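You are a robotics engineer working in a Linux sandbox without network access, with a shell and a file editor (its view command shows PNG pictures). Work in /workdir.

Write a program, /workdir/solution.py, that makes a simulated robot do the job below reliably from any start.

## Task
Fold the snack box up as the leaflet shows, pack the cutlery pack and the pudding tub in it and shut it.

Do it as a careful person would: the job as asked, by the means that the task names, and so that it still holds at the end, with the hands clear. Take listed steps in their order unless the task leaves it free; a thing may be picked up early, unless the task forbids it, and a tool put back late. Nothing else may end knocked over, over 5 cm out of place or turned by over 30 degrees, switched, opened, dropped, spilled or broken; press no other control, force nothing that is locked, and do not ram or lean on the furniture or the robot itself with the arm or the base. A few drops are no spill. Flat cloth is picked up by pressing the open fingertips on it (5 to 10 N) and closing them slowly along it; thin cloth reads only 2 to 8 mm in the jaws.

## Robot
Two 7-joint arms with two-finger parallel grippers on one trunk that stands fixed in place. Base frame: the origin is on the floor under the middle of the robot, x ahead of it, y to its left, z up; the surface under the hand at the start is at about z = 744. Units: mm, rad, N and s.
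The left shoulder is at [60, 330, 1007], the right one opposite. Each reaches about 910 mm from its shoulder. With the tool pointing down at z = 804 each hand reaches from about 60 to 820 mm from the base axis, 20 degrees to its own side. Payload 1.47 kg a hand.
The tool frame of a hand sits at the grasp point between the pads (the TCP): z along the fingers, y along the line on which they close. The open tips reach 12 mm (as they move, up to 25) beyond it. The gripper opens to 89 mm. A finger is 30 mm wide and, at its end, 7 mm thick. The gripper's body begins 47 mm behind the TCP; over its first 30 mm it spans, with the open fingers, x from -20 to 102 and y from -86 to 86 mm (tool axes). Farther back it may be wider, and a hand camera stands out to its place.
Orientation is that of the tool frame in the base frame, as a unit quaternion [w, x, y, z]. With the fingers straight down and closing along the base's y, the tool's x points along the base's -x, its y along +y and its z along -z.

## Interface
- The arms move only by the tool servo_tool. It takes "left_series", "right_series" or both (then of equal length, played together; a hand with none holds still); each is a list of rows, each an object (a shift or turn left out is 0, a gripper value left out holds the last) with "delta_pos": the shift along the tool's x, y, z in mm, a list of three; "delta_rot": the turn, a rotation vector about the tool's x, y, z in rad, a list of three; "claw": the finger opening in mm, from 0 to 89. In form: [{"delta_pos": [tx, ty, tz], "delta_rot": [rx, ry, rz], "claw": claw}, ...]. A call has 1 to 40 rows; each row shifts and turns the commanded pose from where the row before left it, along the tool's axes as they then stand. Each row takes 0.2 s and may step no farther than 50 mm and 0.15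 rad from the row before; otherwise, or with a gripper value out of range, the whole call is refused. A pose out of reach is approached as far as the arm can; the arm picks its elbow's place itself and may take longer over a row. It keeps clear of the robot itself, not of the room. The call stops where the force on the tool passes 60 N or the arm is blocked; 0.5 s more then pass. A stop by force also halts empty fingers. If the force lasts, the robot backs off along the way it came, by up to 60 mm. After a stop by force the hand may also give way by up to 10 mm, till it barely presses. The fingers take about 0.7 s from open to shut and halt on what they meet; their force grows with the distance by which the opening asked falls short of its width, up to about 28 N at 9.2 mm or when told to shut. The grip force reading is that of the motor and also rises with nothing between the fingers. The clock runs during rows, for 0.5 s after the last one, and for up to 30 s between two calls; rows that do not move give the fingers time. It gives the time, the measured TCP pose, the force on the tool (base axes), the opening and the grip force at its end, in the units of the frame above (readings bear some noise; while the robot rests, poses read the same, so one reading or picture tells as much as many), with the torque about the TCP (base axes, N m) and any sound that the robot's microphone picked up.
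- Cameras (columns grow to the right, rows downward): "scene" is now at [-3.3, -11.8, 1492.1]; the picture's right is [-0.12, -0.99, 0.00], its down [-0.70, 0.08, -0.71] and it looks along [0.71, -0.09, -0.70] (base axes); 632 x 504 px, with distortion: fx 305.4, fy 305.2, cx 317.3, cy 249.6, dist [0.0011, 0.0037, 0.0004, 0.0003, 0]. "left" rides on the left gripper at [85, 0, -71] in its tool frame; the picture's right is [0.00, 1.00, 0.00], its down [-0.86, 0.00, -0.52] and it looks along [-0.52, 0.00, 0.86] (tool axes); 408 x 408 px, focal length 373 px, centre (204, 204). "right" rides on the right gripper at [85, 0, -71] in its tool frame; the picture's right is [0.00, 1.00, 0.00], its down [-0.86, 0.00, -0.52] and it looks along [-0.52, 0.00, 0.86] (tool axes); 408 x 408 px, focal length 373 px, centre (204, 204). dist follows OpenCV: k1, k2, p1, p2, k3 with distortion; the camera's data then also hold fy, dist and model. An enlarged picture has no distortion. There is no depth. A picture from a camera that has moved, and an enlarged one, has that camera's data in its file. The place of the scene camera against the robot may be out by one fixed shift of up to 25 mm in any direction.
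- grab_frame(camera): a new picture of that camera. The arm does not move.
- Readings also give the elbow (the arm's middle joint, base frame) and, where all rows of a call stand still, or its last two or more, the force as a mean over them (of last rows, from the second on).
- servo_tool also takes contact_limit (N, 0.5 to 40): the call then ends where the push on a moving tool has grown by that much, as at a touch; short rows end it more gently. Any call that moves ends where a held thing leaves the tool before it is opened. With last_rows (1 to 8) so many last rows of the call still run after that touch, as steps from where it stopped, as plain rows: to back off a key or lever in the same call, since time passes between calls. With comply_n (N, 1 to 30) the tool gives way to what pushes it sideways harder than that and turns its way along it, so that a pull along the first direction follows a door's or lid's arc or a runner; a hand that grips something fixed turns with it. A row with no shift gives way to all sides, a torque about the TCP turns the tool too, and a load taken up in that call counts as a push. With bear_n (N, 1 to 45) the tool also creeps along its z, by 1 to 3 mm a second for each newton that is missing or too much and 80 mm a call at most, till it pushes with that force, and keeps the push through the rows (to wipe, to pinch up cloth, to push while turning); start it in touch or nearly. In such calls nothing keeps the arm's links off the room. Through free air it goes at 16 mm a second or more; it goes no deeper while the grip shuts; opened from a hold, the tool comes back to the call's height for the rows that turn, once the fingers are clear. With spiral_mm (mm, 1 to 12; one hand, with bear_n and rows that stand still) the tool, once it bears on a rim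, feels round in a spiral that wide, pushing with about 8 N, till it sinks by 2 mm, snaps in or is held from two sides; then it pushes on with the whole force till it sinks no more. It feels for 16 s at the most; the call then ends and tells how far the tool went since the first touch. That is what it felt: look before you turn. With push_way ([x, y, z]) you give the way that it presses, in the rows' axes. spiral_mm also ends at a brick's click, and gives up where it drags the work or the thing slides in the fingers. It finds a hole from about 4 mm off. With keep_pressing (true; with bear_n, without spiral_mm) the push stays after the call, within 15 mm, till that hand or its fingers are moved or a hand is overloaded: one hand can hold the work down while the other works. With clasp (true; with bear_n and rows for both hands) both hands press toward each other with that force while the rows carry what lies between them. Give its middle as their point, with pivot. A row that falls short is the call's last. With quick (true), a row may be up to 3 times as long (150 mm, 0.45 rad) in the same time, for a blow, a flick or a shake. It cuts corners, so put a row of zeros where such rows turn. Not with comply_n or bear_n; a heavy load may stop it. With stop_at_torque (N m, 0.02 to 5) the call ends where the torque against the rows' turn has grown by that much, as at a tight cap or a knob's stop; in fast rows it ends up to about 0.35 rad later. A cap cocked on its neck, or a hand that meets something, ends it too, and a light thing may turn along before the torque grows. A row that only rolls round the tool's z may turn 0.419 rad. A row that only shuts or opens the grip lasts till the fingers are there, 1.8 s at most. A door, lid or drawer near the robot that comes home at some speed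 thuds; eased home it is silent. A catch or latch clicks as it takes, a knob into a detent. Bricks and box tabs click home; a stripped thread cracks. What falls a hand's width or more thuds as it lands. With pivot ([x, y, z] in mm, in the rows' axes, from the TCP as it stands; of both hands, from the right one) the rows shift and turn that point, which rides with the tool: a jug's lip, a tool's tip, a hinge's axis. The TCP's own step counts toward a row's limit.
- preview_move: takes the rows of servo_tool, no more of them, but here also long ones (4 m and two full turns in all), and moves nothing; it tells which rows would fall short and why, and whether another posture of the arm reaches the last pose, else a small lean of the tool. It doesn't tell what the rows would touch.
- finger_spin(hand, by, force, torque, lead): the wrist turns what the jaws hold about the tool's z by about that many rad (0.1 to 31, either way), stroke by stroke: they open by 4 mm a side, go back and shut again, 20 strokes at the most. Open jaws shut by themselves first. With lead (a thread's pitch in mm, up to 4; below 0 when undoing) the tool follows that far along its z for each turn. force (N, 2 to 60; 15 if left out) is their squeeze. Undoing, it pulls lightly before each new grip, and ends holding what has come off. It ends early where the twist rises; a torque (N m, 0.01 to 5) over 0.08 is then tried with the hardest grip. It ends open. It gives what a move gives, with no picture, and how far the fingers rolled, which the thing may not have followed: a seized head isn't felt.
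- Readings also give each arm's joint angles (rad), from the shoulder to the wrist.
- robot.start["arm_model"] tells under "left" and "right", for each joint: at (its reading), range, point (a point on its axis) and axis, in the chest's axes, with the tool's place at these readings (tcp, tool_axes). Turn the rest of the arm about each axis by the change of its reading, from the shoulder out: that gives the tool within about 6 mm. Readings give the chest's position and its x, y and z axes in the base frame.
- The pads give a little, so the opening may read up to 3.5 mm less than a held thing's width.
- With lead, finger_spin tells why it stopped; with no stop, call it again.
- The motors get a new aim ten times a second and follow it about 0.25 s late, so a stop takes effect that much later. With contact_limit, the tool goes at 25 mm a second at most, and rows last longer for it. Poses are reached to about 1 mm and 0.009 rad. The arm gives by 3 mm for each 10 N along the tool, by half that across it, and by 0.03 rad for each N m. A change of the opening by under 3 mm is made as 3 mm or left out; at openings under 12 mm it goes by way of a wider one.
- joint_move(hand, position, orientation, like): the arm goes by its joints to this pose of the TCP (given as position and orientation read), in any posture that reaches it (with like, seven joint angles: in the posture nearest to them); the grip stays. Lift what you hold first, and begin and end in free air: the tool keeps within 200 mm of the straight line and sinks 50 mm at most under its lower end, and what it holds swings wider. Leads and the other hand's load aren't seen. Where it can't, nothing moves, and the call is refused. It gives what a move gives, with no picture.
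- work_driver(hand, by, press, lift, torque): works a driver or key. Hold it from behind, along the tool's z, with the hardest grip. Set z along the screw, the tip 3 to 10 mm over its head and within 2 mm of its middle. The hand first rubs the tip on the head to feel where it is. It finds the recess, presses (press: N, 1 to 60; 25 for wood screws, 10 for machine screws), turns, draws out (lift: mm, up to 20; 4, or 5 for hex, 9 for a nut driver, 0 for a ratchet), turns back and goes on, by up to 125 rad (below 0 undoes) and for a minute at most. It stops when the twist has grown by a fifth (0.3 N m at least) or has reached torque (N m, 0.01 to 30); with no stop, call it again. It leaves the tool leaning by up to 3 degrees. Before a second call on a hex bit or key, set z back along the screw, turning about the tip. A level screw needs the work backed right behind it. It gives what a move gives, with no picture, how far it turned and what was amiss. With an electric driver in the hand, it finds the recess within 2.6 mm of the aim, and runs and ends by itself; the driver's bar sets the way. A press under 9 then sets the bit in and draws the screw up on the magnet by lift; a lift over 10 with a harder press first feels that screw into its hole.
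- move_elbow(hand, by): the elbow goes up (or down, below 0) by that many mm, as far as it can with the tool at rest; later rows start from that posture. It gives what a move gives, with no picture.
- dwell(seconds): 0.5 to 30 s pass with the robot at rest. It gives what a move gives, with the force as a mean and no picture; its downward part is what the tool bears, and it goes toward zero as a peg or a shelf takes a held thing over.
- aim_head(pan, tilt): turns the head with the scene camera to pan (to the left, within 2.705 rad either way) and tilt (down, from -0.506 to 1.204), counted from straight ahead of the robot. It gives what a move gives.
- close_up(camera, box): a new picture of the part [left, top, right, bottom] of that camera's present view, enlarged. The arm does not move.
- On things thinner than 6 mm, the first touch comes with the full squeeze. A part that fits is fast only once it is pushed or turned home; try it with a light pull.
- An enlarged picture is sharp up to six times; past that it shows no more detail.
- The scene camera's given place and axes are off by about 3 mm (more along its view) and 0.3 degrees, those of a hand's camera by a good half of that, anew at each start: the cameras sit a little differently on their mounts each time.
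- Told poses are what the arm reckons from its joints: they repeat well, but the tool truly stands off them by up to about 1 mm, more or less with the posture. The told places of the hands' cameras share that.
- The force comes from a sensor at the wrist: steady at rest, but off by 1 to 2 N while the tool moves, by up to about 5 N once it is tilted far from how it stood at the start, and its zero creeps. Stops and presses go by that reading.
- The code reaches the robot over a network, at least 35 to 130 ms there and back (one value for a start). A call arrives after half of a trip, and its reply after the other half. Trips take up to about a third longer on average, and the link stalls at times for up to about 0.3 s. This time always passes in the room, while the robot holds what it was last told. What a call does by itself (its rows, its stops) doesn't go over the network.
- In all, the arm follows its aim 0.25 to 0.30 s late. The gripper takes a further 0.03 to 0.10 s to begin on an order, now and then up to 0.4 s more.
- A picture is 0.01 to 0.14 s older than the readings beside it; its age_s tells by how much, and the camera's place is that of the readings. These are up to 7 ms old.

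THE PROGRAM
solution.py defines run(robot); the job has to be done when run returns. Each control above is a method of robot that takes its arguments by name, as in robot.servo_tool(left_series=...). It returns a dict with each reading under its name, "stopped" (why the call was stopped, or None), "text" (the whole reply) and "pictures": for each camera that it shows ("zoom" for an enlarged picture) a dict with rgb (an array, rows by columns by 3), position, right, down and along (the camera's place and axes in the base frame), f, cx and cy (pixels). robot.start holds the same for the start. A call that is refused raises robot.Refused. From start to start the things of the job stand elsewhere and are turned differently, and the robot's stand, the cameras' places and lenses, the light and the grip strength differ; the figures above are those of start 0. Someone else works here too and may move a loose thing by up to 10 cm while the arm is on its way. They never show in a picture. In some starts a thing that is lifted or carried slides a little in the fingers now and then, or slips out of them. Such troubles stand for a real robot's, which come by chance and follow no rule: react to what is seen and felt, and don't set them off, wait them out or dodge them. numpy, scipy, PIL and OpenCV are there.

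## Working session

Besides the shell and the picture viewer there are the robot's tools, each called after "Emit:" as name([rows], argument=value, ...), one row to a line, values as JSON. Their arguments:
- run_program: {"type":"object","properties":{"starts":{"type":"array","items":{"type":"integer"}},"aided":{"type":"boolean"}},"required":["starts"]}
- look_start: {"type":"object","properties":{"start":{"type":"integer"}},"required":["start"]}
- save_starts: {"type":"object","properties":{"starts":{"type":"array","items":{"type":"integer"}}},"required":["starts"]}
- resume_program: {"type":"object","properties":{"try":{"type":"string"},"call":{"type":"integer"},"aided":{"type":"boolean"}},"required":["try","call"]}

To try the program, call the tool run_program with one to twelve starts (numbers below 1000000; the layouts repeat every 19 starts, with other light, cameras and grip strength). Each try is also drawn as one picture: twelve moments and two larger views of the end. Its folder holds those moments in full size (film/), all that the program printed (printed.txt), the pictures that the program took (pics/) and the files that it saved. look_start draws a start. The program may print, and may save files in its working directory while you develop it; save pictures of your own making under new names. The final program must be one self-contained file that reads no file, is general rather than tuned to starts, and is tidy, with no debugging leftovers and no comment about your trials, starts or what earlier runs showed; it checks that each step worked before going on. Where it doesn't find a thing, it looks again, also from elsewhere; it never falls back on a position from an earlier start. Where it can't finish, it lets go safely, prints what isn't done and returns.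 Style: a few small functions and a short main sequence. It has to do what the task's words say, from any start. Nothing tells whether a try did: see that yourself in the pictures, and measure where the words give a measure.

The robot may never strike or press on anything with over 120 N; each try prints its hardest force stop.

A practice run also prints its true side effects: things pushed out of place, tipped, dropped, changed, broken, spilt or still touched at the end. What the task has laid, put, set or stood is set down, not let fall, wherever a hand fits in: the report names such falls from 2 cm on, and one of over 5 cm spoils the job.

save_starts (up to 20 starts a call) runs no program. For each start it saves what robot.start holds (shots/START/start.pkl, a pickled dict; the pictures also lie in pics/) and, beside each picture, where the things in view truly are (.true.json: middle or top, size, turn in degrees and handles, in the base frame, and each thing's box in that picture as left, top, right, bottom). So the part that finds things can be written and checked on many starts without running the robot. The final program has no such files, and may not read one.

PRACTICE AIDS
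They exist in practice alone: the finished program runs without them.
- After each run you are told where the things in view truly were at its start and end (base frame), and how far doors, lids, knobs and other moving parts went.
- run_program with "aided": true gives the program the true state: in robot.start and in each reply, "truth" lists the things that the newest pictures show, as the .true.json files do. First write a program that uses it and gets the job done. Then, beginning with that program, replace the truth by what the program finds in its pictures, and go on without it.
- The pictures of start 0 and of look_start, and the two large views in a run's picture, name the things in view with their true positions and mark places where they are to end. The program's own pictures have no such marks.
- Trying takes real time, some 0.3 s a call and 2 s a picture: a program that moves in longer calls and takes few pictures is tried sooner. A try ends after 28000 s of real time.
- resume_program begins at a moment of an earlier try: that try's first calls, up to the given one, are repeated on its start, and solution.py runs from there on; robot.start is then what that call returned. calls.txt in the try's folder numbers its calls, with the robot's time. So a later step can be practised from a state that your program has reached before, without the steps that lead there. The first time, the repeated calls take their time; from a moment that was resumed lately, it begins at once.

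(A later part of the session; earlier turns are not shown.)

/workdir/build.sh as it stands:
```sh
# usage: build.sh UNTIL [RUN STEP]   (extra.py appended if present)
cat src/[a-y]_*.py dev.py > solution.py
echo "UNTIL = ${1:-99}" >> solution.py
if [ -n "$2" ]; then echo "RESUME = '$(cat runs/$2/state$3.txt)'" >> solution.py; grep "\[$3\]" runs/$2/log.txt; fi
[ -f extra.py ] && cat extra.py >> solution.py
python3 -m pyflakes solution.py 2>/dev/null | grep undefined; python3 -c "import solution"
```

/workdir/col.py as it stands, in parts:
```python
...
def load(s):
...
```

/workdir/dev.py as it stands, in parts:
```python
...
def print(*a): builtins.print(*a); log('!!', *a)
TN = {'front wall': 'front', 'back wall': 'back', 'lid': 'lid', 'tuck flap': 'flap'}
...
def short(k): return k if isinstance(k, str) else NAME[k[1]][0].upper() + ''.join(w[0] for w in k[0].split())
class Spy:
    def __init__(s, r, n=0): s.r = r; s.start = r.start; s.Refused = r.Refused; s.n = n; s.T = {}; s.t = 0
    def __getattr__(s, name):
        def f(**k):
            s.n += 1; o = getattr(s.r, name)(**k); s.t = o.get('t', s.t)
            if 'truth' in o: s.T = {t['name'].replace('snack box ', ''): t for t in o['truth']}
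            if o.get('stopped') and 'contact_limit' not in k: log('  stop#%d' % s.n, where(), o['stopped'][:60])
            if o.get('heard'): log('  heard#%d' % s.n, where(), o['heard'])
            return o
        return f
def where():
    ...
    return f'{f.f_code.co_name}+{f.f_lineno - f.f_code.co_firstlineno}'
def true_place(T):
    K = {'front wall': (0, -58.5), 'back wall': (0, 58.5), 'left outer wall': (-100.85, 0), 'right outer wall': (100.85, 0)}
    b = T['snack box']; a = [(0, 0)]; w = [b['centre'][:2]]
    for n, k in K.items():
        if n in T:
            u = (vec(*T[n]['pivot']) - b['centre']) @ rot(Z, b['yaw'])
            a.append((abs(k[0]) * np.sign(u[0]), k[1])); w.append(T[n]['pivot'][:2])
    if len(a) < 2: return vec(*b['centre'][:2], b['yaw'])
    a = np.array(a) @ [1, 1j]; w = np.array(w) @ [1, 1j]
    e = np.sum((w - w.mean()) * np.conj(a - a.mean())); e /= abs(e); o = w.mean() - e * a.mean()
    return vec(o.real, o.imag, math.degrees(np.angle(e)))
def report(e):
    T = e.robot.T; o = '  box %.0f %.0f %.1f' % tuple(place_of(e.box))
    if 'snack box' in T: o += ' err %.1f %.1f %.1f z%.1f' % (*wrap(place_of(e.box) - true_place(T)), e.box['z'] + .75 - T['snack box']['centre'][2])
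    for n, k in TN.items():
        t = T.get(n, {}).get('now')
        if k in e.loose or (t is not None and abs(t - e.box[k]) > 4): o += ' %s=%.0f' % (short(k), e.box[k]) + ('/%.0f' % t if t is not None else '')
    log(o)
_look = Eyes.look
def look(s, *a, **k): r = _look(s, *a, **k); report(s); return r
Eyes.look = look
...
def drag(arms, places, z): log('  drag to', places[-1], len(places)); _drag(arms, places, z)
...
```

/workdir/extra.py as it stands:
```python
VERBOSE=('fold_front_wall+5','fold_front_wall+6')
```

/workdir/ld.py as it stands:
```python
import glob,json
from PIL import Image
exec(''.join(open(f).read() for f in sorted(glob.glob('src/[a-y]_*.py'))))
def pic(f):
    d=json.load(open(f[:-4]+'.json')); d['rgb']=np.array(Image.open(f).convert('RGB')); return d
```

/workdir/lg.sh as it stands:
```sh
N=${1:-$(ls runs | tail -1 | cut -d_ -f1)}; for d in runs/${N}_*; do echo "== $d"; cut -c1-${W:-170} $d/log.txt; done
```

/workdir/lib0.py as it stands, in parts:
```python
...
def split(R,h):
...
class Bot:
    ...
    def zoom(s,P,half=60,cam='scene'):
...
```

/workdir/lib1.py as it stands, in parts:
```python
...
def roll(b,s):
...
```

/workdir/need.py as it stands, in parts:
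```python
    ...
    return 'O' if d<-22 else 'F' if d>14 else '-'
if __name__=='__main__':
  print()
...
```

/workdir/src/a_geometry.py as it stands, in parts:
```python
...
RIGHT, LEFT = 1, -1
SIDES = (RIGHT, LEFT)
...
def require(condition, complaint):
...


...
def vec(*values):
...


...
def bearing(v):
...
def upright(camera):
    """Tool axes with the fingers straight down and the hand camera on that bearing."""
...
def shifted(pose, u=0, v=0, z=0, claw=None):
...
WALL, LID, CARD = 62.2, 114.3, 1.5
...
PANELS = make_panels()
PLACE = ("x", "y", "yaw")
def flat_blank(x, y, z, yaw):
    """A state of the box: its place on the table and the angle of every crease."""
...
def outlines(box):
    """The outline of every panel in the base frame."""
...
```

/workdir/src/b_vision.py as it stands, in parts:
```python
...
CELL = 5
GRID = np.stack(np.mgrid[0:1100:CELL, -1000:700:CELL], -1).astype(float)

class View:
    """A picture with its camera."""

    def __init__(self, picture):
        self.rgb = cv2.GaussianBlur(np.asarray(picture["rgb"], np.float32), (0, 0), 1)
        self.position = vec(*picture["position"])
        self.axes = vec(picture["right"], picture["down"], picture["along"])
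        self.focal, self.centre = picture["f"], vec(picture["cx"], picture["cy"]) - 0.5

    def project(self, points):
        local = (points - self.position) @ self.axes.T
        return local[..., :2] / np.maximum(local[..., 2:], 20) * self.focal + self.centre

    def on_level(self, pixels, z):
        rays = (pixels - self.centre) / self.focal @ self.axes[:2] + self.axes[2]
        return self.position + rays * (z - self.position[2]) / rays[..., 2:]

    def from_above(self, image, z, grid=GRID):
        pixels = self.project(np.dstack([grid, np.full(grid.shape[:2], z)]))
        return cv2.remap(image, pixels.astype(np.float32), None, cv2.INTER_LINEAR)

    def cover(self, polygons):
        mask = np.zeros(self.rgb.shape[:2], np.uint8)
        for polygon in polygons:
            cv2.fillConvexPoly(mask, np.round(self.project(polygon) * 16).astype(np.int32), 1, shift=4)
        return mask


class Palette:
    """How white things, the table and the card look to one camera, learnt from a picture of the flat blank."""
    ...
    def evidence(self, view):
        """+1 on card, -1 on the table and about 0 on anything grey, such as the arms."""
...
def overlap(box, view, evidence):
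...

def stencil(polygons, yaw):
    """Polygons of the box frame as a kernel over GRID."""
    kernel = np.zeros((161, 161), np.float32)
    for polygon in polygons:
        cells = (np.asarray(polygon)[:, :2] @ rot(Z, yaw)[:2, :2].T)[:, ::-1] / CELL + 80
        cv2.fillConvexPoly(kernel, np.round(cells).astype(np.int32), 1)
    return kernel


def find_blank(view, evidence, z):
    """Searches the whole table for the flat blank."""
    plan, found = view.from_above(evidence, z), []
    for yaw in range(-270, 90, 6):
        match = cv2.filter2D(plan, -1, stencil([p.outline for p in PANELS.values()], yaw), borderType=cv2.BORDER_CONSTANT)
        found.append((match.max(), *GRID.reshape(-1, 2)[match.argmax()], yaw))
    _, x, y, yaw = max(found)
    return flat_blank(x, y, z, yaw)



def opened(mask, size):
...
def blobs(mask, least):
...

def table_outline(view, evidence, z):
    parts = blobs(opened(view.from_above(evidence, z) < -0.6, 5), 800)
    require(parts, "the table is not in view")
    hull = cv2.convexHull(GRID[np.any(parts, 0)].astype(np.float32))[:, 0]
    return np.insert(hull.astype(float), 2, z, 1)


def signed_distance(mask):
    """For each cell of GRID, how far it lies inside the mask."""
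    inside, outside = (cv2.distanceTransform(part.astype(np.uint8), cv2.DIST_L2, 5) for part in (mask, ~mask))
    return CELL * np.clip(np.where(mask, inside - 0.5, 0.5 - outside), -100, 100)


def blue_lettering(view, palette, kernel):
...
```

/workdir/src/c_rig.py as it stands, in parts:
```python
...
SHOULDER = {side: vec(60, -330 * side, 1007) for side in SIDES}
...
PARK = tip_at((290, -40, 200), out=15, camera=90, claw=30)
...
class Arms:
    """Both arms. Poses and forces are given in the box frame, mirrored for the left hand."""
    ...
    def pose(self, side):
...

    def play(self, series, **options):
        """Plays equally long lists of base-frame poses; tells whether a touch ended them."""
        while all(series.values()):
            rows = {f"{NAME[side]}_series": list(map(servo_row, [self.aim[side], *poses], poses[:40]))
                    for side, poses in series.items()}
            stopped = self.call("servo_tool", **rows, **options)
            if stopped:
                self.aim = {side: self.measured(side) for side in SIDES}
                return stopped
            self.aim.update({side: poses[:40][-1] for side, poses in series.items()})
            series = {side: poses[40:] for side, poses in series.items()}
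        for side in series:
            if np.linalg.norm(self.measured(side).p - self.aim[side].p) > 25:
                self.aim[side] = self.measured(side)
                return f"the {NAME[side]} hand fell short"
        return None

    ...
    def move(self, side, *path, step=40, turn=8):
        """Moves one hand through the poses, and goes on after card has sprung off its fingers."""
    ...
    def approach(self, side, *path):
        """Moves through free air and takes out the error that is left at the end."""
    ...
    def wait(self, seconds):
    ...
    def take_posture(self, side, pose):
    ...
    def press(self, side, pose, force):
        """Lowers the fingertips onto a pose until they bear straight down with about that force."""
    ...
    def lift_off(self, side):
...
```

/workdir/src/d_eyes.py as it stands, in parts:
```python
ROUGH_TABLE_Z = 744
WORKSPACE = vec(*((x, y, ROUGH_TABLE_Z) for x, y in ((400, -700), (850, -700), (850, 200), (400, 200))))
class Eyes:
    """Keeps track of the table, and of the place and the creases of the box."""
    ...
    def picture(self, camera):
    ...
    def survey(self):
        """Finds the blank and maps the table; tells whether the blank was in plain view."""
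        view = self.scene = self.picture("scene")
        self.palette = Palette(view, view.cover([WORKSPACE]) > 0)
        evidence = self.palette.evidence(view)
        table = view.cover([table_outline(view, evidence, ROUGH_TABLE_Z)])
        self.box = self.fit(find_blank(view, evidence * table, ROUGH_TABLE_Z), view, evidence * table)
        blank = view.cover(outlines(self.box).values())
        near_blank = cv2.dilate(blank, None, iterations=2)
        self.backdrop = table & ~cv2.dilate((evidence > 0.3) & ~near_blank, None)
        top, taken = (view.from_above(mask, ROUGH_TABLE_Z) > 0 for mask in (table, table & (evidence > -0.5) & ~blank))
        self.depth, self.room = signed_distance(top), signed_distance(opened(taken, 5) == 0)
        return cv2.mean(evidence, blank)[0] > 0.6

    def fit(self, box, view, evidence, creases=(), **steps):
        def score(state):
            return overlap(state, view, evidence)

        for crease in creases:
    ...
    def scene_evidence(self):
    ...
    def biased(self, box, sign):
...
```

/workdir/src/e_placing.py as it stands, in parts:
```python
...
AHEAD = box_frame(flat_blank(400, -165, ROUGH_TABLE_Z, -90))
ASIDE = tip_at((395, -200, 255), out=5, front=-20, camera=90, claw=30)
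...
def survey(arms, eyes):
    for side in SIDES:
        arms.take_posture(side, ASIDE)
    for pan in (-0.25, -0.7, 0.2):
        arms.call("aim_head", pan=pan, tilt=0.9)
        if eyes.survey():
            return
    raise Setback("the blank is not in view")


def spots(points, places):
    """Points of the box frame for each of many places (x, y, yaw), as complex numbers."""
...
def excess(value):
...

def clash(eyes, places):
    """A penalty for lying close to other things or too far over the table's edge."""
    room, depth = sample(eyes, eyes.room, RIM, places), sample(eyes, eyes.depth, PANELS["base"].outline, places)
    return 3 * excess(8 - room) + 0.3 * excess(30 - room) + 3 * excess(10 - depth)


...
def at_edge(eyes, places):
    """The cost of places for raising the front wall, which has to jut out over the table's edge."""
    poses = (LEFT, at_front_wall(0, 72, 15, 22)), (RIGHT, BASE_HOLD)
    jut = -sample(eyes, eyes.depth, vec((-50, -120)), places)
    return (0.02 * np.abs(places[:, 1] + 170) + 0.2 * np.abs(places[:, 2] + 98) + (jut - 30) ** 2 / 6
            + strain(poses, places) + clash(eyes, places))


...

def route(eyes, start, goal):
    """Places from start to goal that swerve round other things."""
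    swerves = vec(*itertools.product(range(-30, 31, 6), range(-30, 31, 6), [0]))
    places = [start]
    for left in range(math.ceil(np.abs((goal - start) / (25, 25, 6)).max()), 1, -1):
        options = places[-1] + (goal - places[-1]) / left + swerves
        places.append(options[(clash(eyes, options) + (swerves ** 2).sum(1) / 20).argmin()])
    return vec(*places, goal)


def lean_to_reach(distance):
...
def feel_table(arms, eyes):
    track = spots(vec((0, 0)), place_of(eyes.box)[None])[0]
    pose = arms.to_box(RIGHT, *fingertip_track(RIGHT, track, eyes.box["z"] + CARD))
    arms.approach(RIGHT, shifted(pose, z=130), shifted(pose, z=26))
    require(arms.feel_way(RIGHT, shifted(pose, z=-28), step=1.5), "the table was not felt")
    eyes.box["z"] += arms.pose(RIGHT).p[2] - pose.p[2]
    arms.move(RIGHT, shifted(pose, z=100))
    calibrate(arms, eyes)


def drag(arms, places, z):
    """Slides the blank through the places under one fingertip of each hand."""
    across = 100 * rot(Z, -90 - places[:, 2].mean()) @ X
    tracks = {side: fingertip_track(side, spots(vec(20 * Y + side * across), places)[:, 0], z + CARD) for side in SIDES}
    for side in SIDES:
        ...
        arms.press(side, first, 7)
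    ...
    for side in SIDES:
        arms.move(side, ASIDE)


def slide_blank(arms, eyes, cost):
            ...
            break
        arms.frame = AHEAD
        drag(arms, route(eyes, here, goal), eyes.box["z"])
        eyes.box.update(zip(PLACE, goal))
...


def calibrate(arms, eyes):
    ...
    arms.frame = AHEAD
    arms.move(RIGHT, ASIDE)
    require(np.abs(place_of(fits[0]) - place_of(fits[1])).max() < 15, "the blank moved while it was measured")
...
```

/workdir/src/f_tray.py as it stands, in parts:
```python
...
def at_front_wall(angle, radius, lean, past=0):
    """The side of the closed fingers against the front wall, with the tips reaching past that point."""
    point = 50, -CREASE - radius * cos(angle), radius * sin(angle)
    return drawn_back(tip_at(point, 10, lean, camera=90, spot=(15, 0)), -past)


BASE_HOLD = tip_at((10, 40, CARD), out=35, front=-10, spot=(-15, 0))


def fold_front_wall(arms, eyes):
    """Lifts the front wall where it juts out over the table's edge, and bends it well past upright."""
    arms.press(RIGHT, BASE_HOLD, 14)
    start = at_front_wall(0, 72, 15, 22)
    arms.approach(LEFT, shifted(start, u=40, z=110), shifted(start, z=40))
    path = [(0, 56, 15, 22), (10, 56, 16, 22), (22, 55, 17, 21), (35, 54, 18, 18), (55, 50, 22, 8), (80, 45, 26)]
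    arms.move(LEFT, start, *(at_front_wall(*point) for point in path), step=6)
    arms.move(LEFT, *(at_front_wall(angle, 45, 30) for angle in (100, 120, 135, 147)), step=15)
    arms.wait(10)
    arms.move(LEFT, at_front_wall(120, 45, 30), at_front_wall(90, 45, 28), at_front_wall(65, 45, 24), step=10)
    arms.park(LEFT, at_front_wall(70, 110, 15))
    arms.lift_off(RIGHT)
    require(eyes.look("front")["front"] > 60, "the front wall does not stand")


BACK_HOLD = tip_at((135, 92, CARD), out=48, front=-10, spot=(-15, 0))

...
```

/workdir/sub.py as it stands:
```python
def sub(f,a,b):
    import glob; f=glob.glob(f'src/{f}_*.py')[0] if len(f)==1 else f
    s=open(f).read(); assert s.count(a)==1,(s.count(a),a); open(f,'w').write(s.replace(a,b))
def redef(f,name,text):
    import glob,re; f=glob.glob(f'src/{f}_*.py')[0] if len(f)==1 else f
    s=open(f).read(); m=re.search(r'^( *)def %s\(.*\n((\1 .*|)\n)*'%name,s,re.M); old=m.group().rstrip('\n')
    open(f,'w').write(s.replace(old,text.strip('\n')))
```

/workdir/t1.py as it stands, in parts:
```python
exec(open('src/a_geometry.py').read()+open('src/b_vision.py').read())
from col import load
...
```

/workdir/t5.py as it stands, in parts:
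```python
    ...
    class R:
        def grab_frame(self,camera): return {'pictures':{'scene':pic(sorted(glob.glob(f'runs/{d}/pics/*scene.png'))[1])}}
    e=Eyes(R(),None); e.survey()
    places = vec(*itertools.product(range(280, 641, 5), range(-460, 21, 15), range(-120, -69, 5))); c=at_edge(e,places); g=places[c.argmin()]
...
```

View /workdir/m.png

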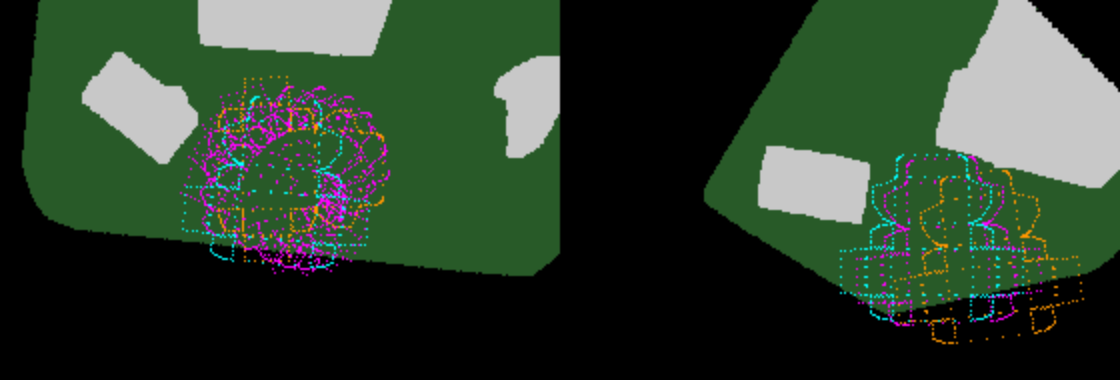

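```bash
cd /workdir && python3 - <<'EOF'
from sub import *
redef('b','table_outline','''
def table_outline(view, evidence, z):
    parts = blobs(opened(evidence < -0.7, 5), 1500)
    require(parts, "the table is not in view")
    top = cv2.dilate(np.any(parts, 0).astype(np.uint8), None)
    points = view.on_level(np.argwhere(top)[:, ::-1], z)[:, :2].astype(np.float32)
    return np.insert(cv2.boxPoints(cv2.minAreaRect(points)), 2, z, 1)
''')
redef('e','route','''
def route(eyes, start, goal):
    """Places from start to goal, bent away from other things like an elastic band."""
    places = np.linspace(start, goal, 1 + math.ceil(np.abs((goal - start) / (25, 25, 7)).max()))
    swerves = vec(*itertools.product(range(-20, 21, 2), range(-20, 21, 2), [0]))
    for _, k in itertools.product(range(15), range(1, len(places) - 1)):
        options = (places[k - 1] + places[k + 1]) / 2 + swerves
        places[k] = options[(clash(eyes, options, 70) + (swerves ** 2).sum(1) / 25).argmin()]
    return places
''')
sub('e','def clash(eyes, places):','def clash(eyes, places, margin=35):')
sub('e','0.3 * excess(30 - room)','excess(margin - room) ** 2 / 60')
sub('e','''        arms.move(side, ASIDE)
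''','''        arms.park(side, at=ASIDE)
''')
sub('e','arms.move(RIGHT, ASIDE)','arms.park(RIGHT, at=ASIDE)')
sub('e','vec((-50, -120))','vec((-70, -120))')
sub('e','at_front_wall(0, 72, 15, 22)','at_front_wall(0, 70, 8, 22)')
sub('e','(jut - 30)','(jut - 28)')
sub('e','''        arms.frame = AHEAD
        drag(''','''        arms.frame = AHEAD
        drag(''')
redef('c','park','''
    def park(self, side, *path, at=PARK):
        """Leaves by the path for a place beside the box and takes an elbow-up posture there."""
        self.move(side, *path, at)
        self.take_posture(side, at)
''')
sub('f','point = 50,','point = 70,')
sub('f','(10, 40, CARD)','(15, 40, CARD)')
redef('f','fold_front_wall','''
def fold_front_wall(arms, eyes):
    """Lifts the front wall where it juts out over the table's edge, and bends it well past upright."""
    arms.press(RIGHT, BASE_HOLD, 14)
    start = at_front_wall(0, 70, 8, 22)
    path = [at_front_wall(*point) for point in (
        (0, 56.5, 8, 22), (10, 56.5, 9, 21), (22, 56, 10, 20), (35, 55, 12, 17), (55, 51, 15, 8),
        (80, 45, 18), (100, 45, 20), (120, 45, 22), (135, 45, 24), (149, 45, 25))]
    arms.approach(LEFT, shifted(start, u=40, z=110), shifted(start, z=40))
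    arms.move(LEFT, start, *path, step=6)
    arms.wait(10)
    arms.move(LEFT, *path[:4:-1], at_front_wall(65, 45, 16), step=8)
    arms.park(LEFT, at_front_wall(70, 110, 12))
    arms.lift_off(RIGHT)
    require(eyes.look("front")["front"] > 45, "the front wall does not stand")
''')
sub('d','''        def score(state):
            return overlap(state, view, evidence)
''','''        smooth = cv2.GaussianBlur(evidence, (0, 0), 2)

        def score(state):
            return overlap(state, view, smooth)
''')
sub('dev.py','def look(s, *a, **k): r = _look(s, *a, **k); report(s); return r','''LOOKS = []
def look(s, *a, **k):
    b = dict(s.box); r = _look(s, *a, **k); report(s)
    LOOKS.append((s.robot.n, b, a, list(s.loose), dict(s.bias), s.robot.T)); pickle.dump(LOOKS, open('looks.pkl', 'wb')); return r''')
EOF
cat > t6.py <<'EOF'
from ld import *
from col import load
import pickle
L=pickle.load(open('lay.pkl','rb'))
P=[(int(d.split('start')[1]),pic(sorted(glob.glob(d+'/pics/*scene.png'))[1])) for d in glob.glob('runs/05[346]*')]+[(s,load(s)[1]['pictures']['scene']) for s in range(38)]
for s,p in P:
    v=View(p); pal=Palette(v,v.cover([WORKSPACE])>0); h=table_outline(v,pal.evidence(v),744)[:,:2]; best=(9999,0)
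    for a,c in zip(h,np.roll(h,1,0)):
        if min(a[1],c[1])<-200<max(a[1],c[1]):
            best=min(best,(a[0]+(c[0]-a[0])*(-200-a[1])/(c[1]-a[1]),bearing((c-a)*np.sign(a[1]-c[1]))))
    print(s,np.round(np.subtract(best,L[s%19][0])).astype(int),sorted(int(np.linalg.norm(h[i]-h[i+1])) for i in(0,1)),end='; ')
EOF
python3 t6.py; python3 t5.py 056_start50 054_start49
```

```text
38 [0 0] [886, 1374]; 50 [-3  0] [888, 1376]; 50 [-2  0] [888, 1377]; 48 [11  1] [886, 1370]; 49 [ 5 -1] [904, 1377]; 49 [ 6 -1] [904, 1147]; 44 [7 0] [880, 1363]; 48 [11  1] [886, 1370]; 0 [12  0] [906, 1389]; 1 [-8  0] [874, 1354]; 2 [6 0] [899, 1382]; 3 [1 0] [871, 1346]; 4 [1 1] [888, 1368]; 5 [7 0] [909, 1393]; 6 [5 0] [878, 1366]; 7 [ 8 -1] [890, 1362]; 8 [0 0] [875, 1350]; 9 [-4  0] [867, 1351]; 10 [-6  0] [880, 1349]; 11 [ 6 -1] [883, 1368]; 12 [-3  0] [899, 1376]; 13 [-6  0] [884, 1355]; 14 [12  0] [893, 1376]; 15 [ 1 -1] [900, 1389]; 16 [1 0] [891, 1374]; 17 [-5  0] [902, 1376]; 18 [-3  0] [881, 1348]; 19 [11  0] [892, 1371]; 20 [-5  0] [901, 1376]; 21 [-2  0] [879, 1359]; 22 [-10   0] [873, 1351]; 23 [-4  0] [879, 1358]; 24 [-1  0] [900, 1384]; 25 [5 0] [872, 1367]; 26 [4 0] [889, 1289]; 27 [-5  0] [876, 1350]; 28 [-3  0] [873, 1359]; 29 [-5  0] [869, 1351]; 30 [-12   0] [870, 1362]; 31 [0 0] [887, 1368]; 32 [-6  0] [888, 1365]; 33 [9 0] [897, 1374]; 34 [-2 -1] [884, 1365]; 35 [-5  0] [883, 1358]; 36 [10  0] [898, 1369]; 37 [-3  0] [890, 1369]; [[623.0, -167.0, -179.0], [609.0, -187.0, -173.0], [596.0, -200.0, -166.0], [582.0, -208.0, -159.0], [569.0, -217.0, -153.0], [557.0, -225.0, -146.0], [544.0, -226.0, -140.0], [536.0, -224.0, -133.0], [528.0, -219.0, -126.0], [520.0, -214.0, -120.0], [511.0, -205.0, -113.0], [506.0, -192.0, -107.0], [505.0, -175.0, -100.0]] [0. 0. 0. 0. 0.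 0. 0. 0. 0. 0. 0. 0. 0.]
[[323.0, -572.0, -83.0], [326.0, -568.0, -86.0], [321.0, -524.0, -89.0], [321.0, -480.0, -92.0], [328.0, -456.0, -95.0], [330.0, -422.0, -98.0], [331.0, -391.0, -101.0], [333.0, -371.0, -104.0], [336.0, -367.0, -107.0], [340.0, -370.0, -110.0]] [49. 71. 64. 68. 54. 55. 49. 46. 38. 53.]
```

```bash
cd /workdir && python3 - <<'EOF'
from sub import *
redef('d','survey','''
    def survey(self, z):
        """Finds the flat blank and maps the table; tells whether the blank was in plain view."""
        view = self.scene = self.picture("scene")
        self.palette = Palette(view, view.cover([WORKSPACE]) > 0)
        evidence = self.palette.evidence(view)
        table = table_outline(view, evidence, z)
        in_table = view.cover([table])
        self.box = self.fit(find_blank(view, evidence * in_table, z), view, evidence * in_table)
        blank = view.cover(outlines(self.box).values())
        self.backdrop = in_table & ~cv2.dilate((evidence > 0.3) & ~cv2.dilate(blank, None, iterations=2), None)
        taken = in_table & (evidence > -0.5) & ~blank & ~view.cover(map(self.arms.upper_arm, SIDES))
        self.depth = signed_distance(floor_plan([table]))
        self.room = -signed_distance(opened(view.from_above(taken, z), 5))
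        return cv2.mean(evidence, blank)[0] > 0.6
''')
redef('b','cover','''
    def cover(self, solids):
        return filled(self.rgb.shape[:2], map(self.project, solids))
''')
sub('b','class View:','''def filled(shape, point_sets):
    mask = np.zeros(shape, np.uint8)
    for points in point_sets:
        cv2.fillConvexPoly(mask, cv2.convexHull(np.round(points * 16).astype(np.int32)), 1, shift=4)
    return mask


def floor_plan(solids, corner=GRID[0, 0], shape=GRID.shape[:2]):
    return filled(shape, ((points[:, :2] - corner)[:, ::-1] / CELL for points in solids))


class View:''')
s=open('src/b_vision.py').read(); a=s.index('def stencil'); b=s.index('def find_blank'); open('src/b_vision.py','w').write(s[:a]+s[b:])
sub('b','''        match = cv2.filter2D(plan, -1, stencil([p.outline for p in PANELS.values()], yaw), borderType=cv2.BORDER_CONSTANT)
''','''        stencil = floor_plan(outlines(flat_blank(0, 0, 0, yaw)).values(), -70 * CELL, (141, 141))
        match = cv2.filter2D(plan, -1, stencil.astype(np.float32), borderType=cv2.BORDER_CONSTANT)
''')
redef('b','signed_distance','''
def signed_distance(mask):
    """For each cell of GRID, how far it lies inside the mask."""
    inside, outside = (cv2.distanceTransform(part, cv2.DIST_L2, 5) for part in (mask, 1 - mask))
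    return CELL * np.clip(np.where(mask, inside - 0.5, 0.5 - outside), -100, 100)
''')
sub('c','    def play(self','''    def upper_arm(self, side):
        """Points that enclose the arm from the shoulder to the elbow."""
        corners = vec(*itertools.product((-100, 100), repeat=3))
        return np.vstack([SHOULDER[side] + corners, self.reading(side, "elbow") + corners])

    def play(self''')
sub('e','if eyes.survey():','if eyes.survey(ROUGH_TABLE_Z):')
sub('e','''    eyes.box["z"] += arms.pose(RIGHT).p[2] - pose.p[2]
    arms.move(RIGHT, shifted(pose, z=100))
''','''    z = eyes.box["z"] + arms.pose(RIGHT).p[2] - pose.p[2]
    arms.park(RIGHT, shifted(pose, z=100), at=ASIDE)
    require(eyes.survey(z), "the blank is no longer in view")
''')
sub('e','''    track = spots(vec((0, 0)), place''','''    arms.frame, track = AHEAD, spots(vec((0, 0)), place''')
sub('t5.py','e=Eyes(R(),None); e.survey()','''class Ar:
        def upper_arm(s,k): return Arms.upper_arm(s,k)
        def reading(s,k,n): return SHOULDER[k]+(-50,0,290)
    e=Eyes(R(),Ar()); e.survey(748)''')
EOF
python3 t5.py 054_start49 053_start44;  sh build.sh
```

```text
[[320.0, -570.0, -83.0], [285.0, -546.0, -88.0], [275.0, -522.0, -92.0], [276.0, -497.0, -97.0], [281.0, -473.0, -101.0], [290.0, -449.0, -106.0], [298.0, -424.0, -110.0], [315.0, -400.0, -115.0]] [26.  0.  0.  0.  0.  0.  0.  1.]
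[[437.0, -80.0, -77.0], [409.0, -121.0, -78.0], [393.0, -150.0, -79.0], [388.0, -174.0, -80.0], [388.0, -195.0, -81.0], [387.0, -216.0, -82.0], [386.0, -238.0, -83.0], [386.0, -259.0, -84.0], [385.0, -280.0, -85.0]] [44.  0.  0.  0.  0.  0.  0.  0.  0.]
```

View /workdir/m.png

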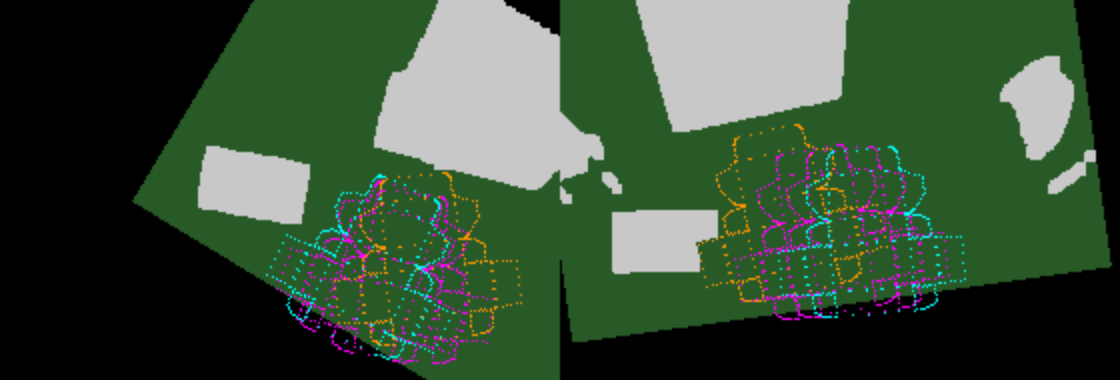

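Emit:
run_program(starts=[48,49,50], aided=true)

```text
start 48: the program ran to its end; ended at 290 s after 153 calls; force stops 0; side effects: none; picture: runs/057_start48/film.png
truly, at the start (base frame, mm): snack box middle [490.0, -201.0, 739.0], turned -92.0 degrees; cutlery pack middle [656.0, 57.0, 755.0], turned 11.0 degrees; snack box inside top [494.0, -201.0, 740.0], turned -92.0 degrees; pudding tub middle [751.0, 156.0, 764.0], turned -77.0 degrees; snack box front wall middle [401.0, -197.0, 739.0], turned to 0.0 degrees (shut 90.0, open 0.0); snack box right front ear middle [397.0, -321.0, 739.0], turned to -0.0 degrees (shut 90.0, open 0.0); snack box left front ear middle [407.0, -73.0, 739.0], turned to -0.0 degrees (shut 90.0, open 0.0); snack box right outer wall middle [484.0, -333.0, 739.0], turned to -0.0 degrees (shut 90.0, open 0.0); snack box left outer wall middle [496.0, -69.0, 739.0], turned to -0.0 degrees (shut 90.0, open 0.0); snack box back wall middle [579.0, -205.0, 739.0], turned to -0.0 degrees (shut 90.0, open 0.0); snack box right wall top middle [483.0, -366.0, 739.0], turned to -0.0 degrees (shut 90.0, open 0.0); snack box left wall top middle [497.0, -36.0, 739.0], turned to 0.0 degrees (shut 90.0, open 0.0); snack box right back ear middle [572.0, -329.0, 739.0], turned to 0.0 degrees (shut 90.0, open 0.0); snack box right inner wall middle [481.0, -399.0, 739.0], turned to 0.0 degrees (shut 90.0, open 0.0); snack box left back ear middle [583.0, -80.0, 739.0], turned to 0.0 degrees (shut 90.0, open 0.0); snack box left inner wall middle [498.0, -3.0, 739.0], turned to 0.0 degrees (shut 90.0, open 0.0)
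truly, at the end (base frame, mm): snack box middle [412.0, -159.0, 765.0], turned -112.0 degrees; cutlery pack middle [656.0, 57.0, 755.0], turned 11.0 degrees; pudding tub middle [751.0, 156.0, 764.0], turned -77.0 degrees; snack box right inner wall middle [336.0, -342.0, 765.0], turned to -0.0 degrees (shut 90.0, open 0.0); snack box left inner wall middle [488.0, 24.0, 765.0], turned to 0.2 degrees (shut 90.0, open 0.0); snack box right front ear middle [322.0, -256.0, 819.0], turned to -1.1 degrees (shut 90.0, open 0.0); snack box left front ear middle [417.0, -27.0, 819.0], turned to -1.1 degrees (shut 90.0, open 0.0); snack box right wall top middle [349.0, -312.0, 765.0], turned to -0.0 degrees (shut 90.0, open 0.0); snack box left wall top middle [475.0, -6.0, 765.0], turned to 0.2 degrees (shut 90.0, open 0.0); snack box right outer wall middle [361.0, -281.0, 765.0], turned to 0.3 degrees (shut 90.0, open 0.0); snack box left outer wall middle [462.0, -37.0, 765.0], turned to 0.3 degrees (shut 90.0, open 0.0); white kitchen board middle [681.0, 104.0, 742.0], turned -77.0 degrees; snack box right back ear middle [440.0, -305.0, 740.0], turned to 1.2 degrees (shut 90.0, open 0.0); snack box left back ear middle [535.0, -75.0, 739.0], turned to 0.1 degrees (shut 90.0, open 0.0); snack box front wall middle [370.0, -142.0, 820.0], turned to 78.4 degrees (shut 90.0, open 0.0); snack box left lid wing middle [616.0, -118.0, 739.0], turned to 0.5 degrees (shut 90.0, open 0.0)
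truly, parts that move: snack box front wall turns from 90 (shut) to 0 (open) degrees: 0 at the start, 0 to 141.7 on the way, 78.4 at the end; snack box right front ear turns from 90 (shut) to 0 (open) degrees: -0 at the start, -8.5 to -0 on the way, -1.1 at the end; snack box left front ear turns from 90 (shut) to 0 (open) degrees: -0 at the start, -8.5 to -0 on the way, -1.1 at the end; snack box right outer wall turns from 90 (shut) to 0 (open) degrees: -0 at the start, -0 to 0.9 on the way, 0.3 at the end; snack box left outer wall turns from 90 (shut) to 0 (open) degrees: -0 at the start, -1.5 to 0.9 on the way, 0.3 at the end; snack box back wall turns from 90 (shut) to 0 (open) degrees: -0 at the start, -0 to 43 on the way, 26.3 at the end; snack box right wall top turns from 90 (shut) to 0 (open) degrees: -0 at the start, -0 to -0 on the way, -0 at the end; snack box left wall top turns from 90 (shut) to 0 (open) degrees: 0 at the start, 0 to 0.2 on the way, 0.2 at the end
Trying to break the back crease: the back wall still lies flat.
Trying to break the back crease: the back wall still lies flat.
Trying to break the back crease: the back wall still lies flat.

start 49: the program ran to its end; ended at 214 s after 109 calls; force stops 0; side effects: none; picture: runs/057_start49/film.png
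truly, at the start (base frame, mm): snack box middle [315.0, -558.0, 750.0], turned -83.0 degrees; cutlery pack middle [599.0, -169.0, 765.0], turned 78.0 degrees; snack box inside top [319.0, -557.0, 751.0], turned -83.0 degrees; pudding tub middle [544.0, -43.0, 775.0], turned -10.0 degrees; snack box right front ear middle [243.0, -692.0, 750.0], turned to -0.0 degrees (shut 90.0, open 0.0); white kitchen board middle [565.0, -128.0, 753.0], turned -10.0 degrees; snack box front wall middle [226.0, -569.0, 750.0], turned to 0.0 degrees (shut 90.0, open 0.0); snack box right outer wall middle [332.0, -689.0, 750.0], turned to -0.0 degrees (shut 90.0, open 0.0); snack box right wall top middle [336.0, -722.0, 750.0], turned to -0.0 degrees (shut 90.0, open 0.0); snack box right inner wall middle [340.0, -754.0, 750.0], turned to 0.0 degrees (shut 90.0, open 0.0)
truly, at the end (base frame, mm): snack box middle [333.0, -419.0, 779.0], turned -96.0 degrees; cutlery pack middle [599.0, -169.0, 765.0], turned 78.0 degrees; snack box inside top [337.0, -419.0, 778.0], turned -96.0 degrees; pudding tub middle [544.0, -43.0, 775.0], turned -10.0 degrees; snack box right front ear middle [275.0, -538.0, 838.0], turned to -1.1 degrees (shut 90.0, open 0.0); snack box left inner wall middle [355.0, -222.0, 780.0], turned to 0.0 degrees (shut 90.0, open 0.0); snack box front wall middle [289.0, -414.0, 839.0], turned to 70.3 degrees (shut 90.0, open 0.0); snack box left wall top middle [351.0, -254.0, 780.0], turned to 0.0 degrees (shut 90.0, open 0.0); snack box left outer wall middle [348.0, -288.0, 779.0], turned to 0.5 degrees (shut 90.0, open 0.0); snack box left back ear middle [426.0, -304.0, 750.0], turned to 0.1 degrees (shut 90.0, open 0.0); snack box right outer wall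 middle [320.0, -550.0, 779.0], turned to 0.2 degrees (shut 90.0, open 0.0); snack box left front ear middle [301.0, -290.0, 838.0], turned to -1.1 degrees (shut 90.0, open 0.0); snack box right wall top middle [316.0, -583.0, 779.0], turned to -0.0 degrees (shut 90.0, open 0.0); snack box left lid wing middle [516.0, -322.0, 750.0], turned to 0.5 degrees (shut 90.0, open 0.0); snack box right inner wall middle [313.0, -616.0, 780.0], turned to -0.0 degrees (shut 90.0, open 0.0); white kitchen board middle [565.0, -128.0, 753.0], turned -10.0 degrees
truly, parts that move: snack box right front ear turns from 90 (shut) to 0 (open) degrees: -0 at the start, -3.6 to -0 on the way, -1.1 at the end; snack box front wall turns from 90 (shut) to 0 (open) degrees: 0 at the start, 0 to 139.3 on the way, 70.3 at the end; snack box right outer wall turns from 90 (shut) to 0 (open) degrees: -0 at the start, -0 to 0.2 on the way, 0.2 at the end; snack box right wall top turns from 90 (shut) to 0 (open) degrees: -0 at the start, -0 to -0 on the way, -0 at the end; snack box right inner wall turns from 90 (shut) to 0 (open) degrees: 0 at the start, 0 to 0 on the way, -0 at the end; snack box left outer wall turns from 90 (shut) to 0 (open) degrees: -0 at the start, -0 to 0.9 on the way, 0.5 at the end; snack box left wall top turns from 90 (shut) to 0 (open) degrees: 0 at the start, 0 to 0 on the way, 0 at the end; snack box back wall turns from 90 (shut) to 0 (open) degrees: -0 at the start, -0 to 39.2 on the way, 33.1 at the end
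Trying to break the back crease: stopped in row 6 (left hand): the arm was blocked; the commanded pose is now the measured one.

start 50: the program ran to its end; ended at 754 s after 361 calls; force stops 0; side effects: none; picture: runs/057_start50/film.png
truly, at the start (base frame, mm): snack box middle [617.0, -158.0, 746.0], turned -179.0 degrees; cutlery pack middle [749.0, 197.0, 762.0], turned -130.0 degrees; snack box inside top [617.0, -162.0, 747.0], turned -179.0 degrees; pudding tub middle [736.0, 60.0, 771.0], turned 142.0 degrees; snack box right back ear middle [493.0, -248.0, 746.0], turned to 0.0 degrees (shut 90.0, open 0.0); snack box right wall top middle [451.0, -160.0, 746.0], turned to -0.0 degrees (shut 90.0, open 0.0); snack box right inner wall middle [419.0, -161.0, 746.0], turned to -0.0 degrees (shut 90.0, open 0.0); snack box right outer wall middle [485.0, -160.0, 746.0], turned to -0.0 degrees (shut 90.0, open 0.0); snack box right lid wing middle [503.0, -339.0, 746.0], turned to 0.0 degrees (shut 90.0, open 0.0); snack box back wall middle [618.0, -248.0, 746.0], turned to -0.0 degrees (shut 90.0, open 0.0); snack box right front ear middle [491.0, -72.0, 746.0], turned to -0.0 degrees (shut 90.0, open 0.0); snack box lid middle [619.0, -336.0, 746.0], turned to 0.0 degrees (shut 90.0, open 0.0); snack box front wall middle [616.0, -69.0, 746.0], turned to 0.0 degrees (shut 90.0, open 0.0); snack box tuck flap middle [620.0, -421.0, 746.0], turned to -0.0 degrees (shut 90.0, open 0.0); white kitchen board middle [759.0, 144.0, 749.0], turned 142.0 degrees; snack box left back ear middle [742.0, -245.0, 746.0], turned to 0.0 degrees (shut 90.0, open 0.0)
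truly, at the end (base frame, mm): snack box middle [484.0, 27.0, 746.0], turned -92.0 degrees; cutlery pack middle [504.0, 15.0, 756.0], turned 88.0 degrees; snack box inside top [488.0, 27.0, 747.0], turned -92.0 degrees; pudding tub middle [736.0, 60.0, 771.0], turned 142.0 degrees; snack box left lid wing middle [541.0, 141.0, 867.0], turned to 0.6 degrees (shut 90.0, open 0.0); snack box left wall top middle [487.0, 126.0, 809.0], turned to 87.5 degrees (shut 90.0, open 0.0); snack box tuck flap middle [529.0, 25.0, 950.0], turned to 0.1 degrees (shut 90.0, open 0.0); snack box left outer wall middle [487.0, 128.0, 778.0], turned to 89.6 degrees (shut 90.0, open 0.0); snack box left inner wall middle [487.0, 123.0, 778.0], turned to 91.8 degrees (shut 90.0, open 0.0); snack box lid middle [537.0, 25.0, 866.0], turned to 6.0 degrees (shut 90.0, open 0.0); snack box front wall middle [425.0, 29.0, 777.0], turned to 89.8 degrees (shut 90.0, open 0.0); snack box back wall middle [542.0, 25.0, 777.0], turned to 89.4 degrees (shut 90.0, open 0.0); snack box right lid wing middle [529.0, -90.0, 867.0], turned to 11.0 degrees (shut 90.0, open 0.0); snack box right wall top middle [480.0, -72.0, 809.0], turned to 87.8 degrees (shut 90.0, open 0.0); snack box right outer wall middle [480.0, -74.0, 778.0], turned to 89.6 degrees (shut 90.0, open 0.0); snack box right inner wall middle [480.0, -69.0, 778.0], turned to 91.6 degrees (shut 90.0, open 0.0)
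truly, parts that move: snack box right back ear turns from 90 (shut) to 0 (open) degrees: 0 at the start, -2.8 to 152.2 on the way, 89.5 at the end; snack box right wall top turns from 90 (shut) to 0 (open) degrees: -0 at the start, -0 to 102.9 on the way, 87.8 at the end; snack box right inner wall turns from 90 (shut) to 0 (open) degrees: -0 at the start, -0 to 106.7 on the way, 91.6 at the end; snack box right outer wall turns from 90 (shut) to 0 (open) degrees: -0 at the start, -0 to 90.4 on the way, 89.6 at the end; snack box right lid wing turns from 90 (shut) to 0 (open) degrees: 0 at the start, 0 to 19.5 on the way, 11 at the end; snack box back wall turns from 90 (shut) to 0 (open) degrees: -0 at the start, -0 to 140.1 on the way, 89.4 at the end; snack box right front ear turns from 90 (shut) to 0 (open) degrees: -0 at the start, -12.7 to 154 on the way, 89.5 at the end; snack box lid turns from 90 (shut) to 0 (open) degrees: 0 at the start, -0.4 to 9.4 on the way, 6 at the end
Trying to lock the right wall: the tabs did not click.
Trying to pack the cutlery pack: the cutlery pack is caught on the way in.
Trying to pack the cutlery pack: the cutlery pack is not under the hand.
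Trying to pack the cutlery pack: the cutlery pack is not under the hand.
```

```bash
cd /workdir; sh lg.sh | grep -v -e bias -e 'find the'
```

```text
== runs/057_start48
  box 492 -199 -92.6 err 1.6 0.9 -0.6 z0.3
#16 t=37 [2] slide the blank to the table's edge
  box 491 -199 -92.6 err 1.4 1.4 -0.6 z0.3
  drag to [ 390. -145. -100.] 6
  box 397 -150 -97.8 err 1.7 -0.8 -0.1 z0.3
  box 396 -148 -97.9 err 0.2 0.9 -0.2 z0.3
#46 t=88 [3] raise the front wall
  box 396 -146 -100.8 err -2.1 1.8 -0.2 z0.3 front=70/84
#61 t=129 [4] slide the blank within easy reach
  box 396 -146 -100.7 err -2.4 1.8 -0.1 z0.3 front=70/84
  box 400 -147 -100.6 err 1.0 0.8 -0.0 z0.3 front=70/84
#73 t=149 [5] break the back crease
  box 411 -155 -104.5 err 27.2 -8.4 0.1 z-26.7 front=70/80 back=0
!! Trying to break the back crease: the back wall still lies flat.
  box 411 -155 -104.5 err 27.2 -8.7 0.2 z-26.7 front=70/80 back=0
  box 426 -159 -109.0 err 27.8 -8.1 0.1 z-25.7 front=70/79 back=0
!! Trying to break the back crease: the back wall still lies flat.
  box 426 -160 -109.0 err 27.5 -8.9 0.1 z-25.7 front=70/79 back=0
  box 440 -171 -112.7 err 27.1 -11.5 -0.2 z-25.7 front=70/78 back=0
!! Trying to break the back crease: the back wall still lies flat.
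GAVE UP
== runs/057_start49
  box 315 -558 -82.8 err 0.1 0.1 -0.1 z-0.3
#16 t=34 [2] slide the blank to the table's edge
  box 316 -557 -82.8 err 0.6 0.6 -0.1 z-0.3
  drag to [ 315. -370. -115.] 9
  box 316 -378 -111.1 err 1.2 2.0 -0.1 z-0.3
  box 313 -379 -110.8 err -2.0 0.8 0.2 z-0.3
#49 t=91 [3] raise the front wall
  box 317 -379 -114.5 err -2.3 0.6 0.1 z-0.3 front=70/82
#63 t=133 [4] slide the blank within easy reach
  box 317 -378 -114.5 err -2.0 0.9 0.1 z-0.3 front=70/82
  drag to [ 320. -415.  -95.] 4
  box 321 -416 -96.9 err -3.0 -0.7 0.5 z-0.3 front=82/82
  box 322 -414 -97.1 err -1.8 0.5 0.4 z-0.3 front=82/82
#94 t=185 [5] break the back crease
  stop#105 start_back_wall+8 stopped in row 6 (left hand): the arm was blocked; the comma
!! Trying to break the back crease: stopped in row 6 (left hand): the arm was blocked; the commanded pose is now the measured one.
  stop#109 attempt+10 stopped in row 3 (left hand): the arm was blocked (forearm o

              ~~~~~~~^^^^^^^^^^^^^^^^^^^
  File "solution.py", line 1044, in attempt
    arms.let_go()
    ~~~~~~~~~~~^^
  File "solution.py", line 460, in let_go
    self.move(side, drawn_back(self.pose(side), 70), step=10)
    ~~~~~~~~~^^^^^^^^^^^^^^^^^^^^^^^^^^^^^^^^^^^^^^^^^^^^^^^^
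  File "solution.py", line 406, in move
    raise Setback(stopped)
<run_path>.Setback: stopped in row 3 (left hand): the arm was blocked (forearm on something outside); the commanded pose is now the measured one

== runs/057_start50
  box 616 -159 -178.9 err -0.5 -1.1 0.1 z0.2
#16 t=39 [2] slide the blank to the table's edge
  box 618 -159 -179.0 err 1.0 -1.1 0.0 z0.2
  drag to [ 495. -160. -100.] 13
  box 505 -143 -113.9 err 0.8 1.0 0.1 z0.2
  drag to [ 495. -160. -100.] 3
  box 500 -158 -104.5 err 0.5 0.0 0.5 z0.2
  drag to [ 495. -160. -100.] 2
  box 497 -158 -102.2 err 0.0 1.2 -0.2 z0.2
  box 496 -160 -102.3 err -0.3 -1.7 0.0 z0.2
#82 t=150 [3] raise the front wall
  box 498 -161 -103.4 err -0.3 -2.5 0.1 z0.2 front=53/86
#97 t=191 [4] slide the blank within easy reach
  box 498 -161 -103.4 err -0.3 -2.5 0.1 z0.2 front=53/86
  box 498 -160 -103.4 err -0.2 -1.5 0.1 z0.2 front=53/86
#109 t=211 [5] break the back crease
  box 518 -173 -107.5 err 32.6 -15.6 0.3 z-26.8 front=65/79 back=105
#127 t=248 [6] raise the back wall
  box 479 -160 -106.7 err -2.0 -2.0 0.0 z0.2 front=55 back=85 Rw=0/6
#144 t=301 [7] turn the left ears in
  box 480 -160 -106.5 err 0.2 -2.5 0.2 z0.2 front=53 back=68 Rw=0/6 Lo=42/45 Lfe=26/97 Lbe=88/93
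#167 t=384 [8] turn the right ears in
  box 480 -160 -106.5 err -0.4 -3.1 -0.1 z0.2 front=53 back=64 Ro=41/43 Rfe=24/91 Rbe=84/87 Rw=0/6 Lo=40/44 Lfe=24/96 Lbe=87/92
#190 t=465 [9] lock the right wall
!! Trying to lock the right wall: the tabs did not click.
  box 474 -154 -107.9 err -7.5 3.0 -1.7 z0.2 front=64 back=85 Ro=91/90 Rt=0/82 Ri=0/97 Rfe=17/90 Rbe=76/90 Rw=0/11 Lo=44/44 Lfe=36/96 Lbe=90/92
  heard#259 roll_side+23 click, click
  box 466 -153 -109.2 err -7.3 2.4 -1.6 z0.2 front=118 back=89 Ro=86/90 Rfe=71/90 Rbe=76/90 Rw=0/11 Lo=44/43 Lfe=36/96 Lbe=90/92
#266 t=606 [10] lock the left wall
  heard#287 roll_side+23 click, click
  box 452 -152 -109.2 err -14.2 1.9 0.2 z0.2 front=130 back=90 Ro=87/90 Rfe=83/90 Rbe=82/90 Rw=0/11 Lo=87/90 Lfe=90/90 Lbe=78/90
#295 t=654 [11] pack the cutlery pack
!! Trying to pack the cutlery pack: the cutlery pack is caught on the way in.
  box 448 -154 -110.4 err -9.2 -0.1 -0.7 z0.2 front=127 back=90 Ro=88/90 Rfe=76/90 Rbe=81/90 Rw=0/11 Lo=87/90 Lfe=90/90 Lbe=89/90
!! Trying to pack the cutlery pack: the cutlery pack is not under the hand.
  box 470 -63 -101.6 err -8.2 2.4 -0.7 z0.2 front=172/90 back=90/89 lid=0/6 Ro=86 Rfe=111 Rbe=117 Rw=0/11 Lo=88/90 Lfe=103/90 Lbe=79/90
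!! Trying to pack the cutlery pack: the cutlery pack is not under the hand.
GAVE UP
```

```bash
cd /workdir && cat > t7.py <<'EOF'
from ld import *
import sys,pickle,zlib,base64
src=open('dev.py').read(); exec(src[src.index('TN = '):src.index('class Spy')]+src[src.index('def true_place'):src.index('def report')])
def eyes(d):
    class R:
        def close_up(s,**k): return {'pictures':{'zoom':pic(s.f)}}
    class A: pass
    e=Eyes(R(),A()); st=pickle.loads(zlib.decompress(base64.b64decode(open(f'runs/{d}/state2.txt').read())))[3]
    for k,v in st.items():
        if k in('scene','palette'): o=object.__new__(globals()[v[0]]); vars(o).update(v[1]); v=o
        setattr(e,k,v)
    return e,pickle.load(open(f'runs/{d}/looks.pkl','rb'))
def truth(b,T):
    b={**b,**dict(zip(PLACE,true_place(T)))}
    for n,k in TN.items():
        if n in T: b[k]=T[n]['now']
    return b
def zoomfile(d,n): return min(glob.glob(f'runs/{d}/pics/*zoom.png'),key=lambda f:abs(int(f.split('/')[-1][:3])-n-.9))
if __name__=='__main__':
    d=sys.argv[1]; e,L=eyes(d); M=[]
    for i in map(int,sys.argv[2:]):
        n,b,cr,loose,e.bias,T=L[i]; e.robot.f=zoomfile(d,n); e.box=truth({**b,'front':86},T); v,E=e.scene_evidence()
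        im=np.clip(v.rgb[...,::-1]*1.3,0,255).astype(np.uint8); ev=cv2.cvtColor((E*127+128).astype(np.uint8),cv2.COLOR_GRAY2BGR)
        cv2.drawContours(ev,cv2.findContours(v.cover(outlines(e.biased(e.box,1)).values()),0,1)[0],-1,(0,0,255))
        M.append(cv2.resize(np.vstack([im,ev]),(460,760),interpolation=cv2.INTER_AREA))
    cv2.imwrite('m.png',np.hstack(M))
EOF
python3 t7.py 057_start50 -8 -6 -4 -3
```

```text
(no output)
```

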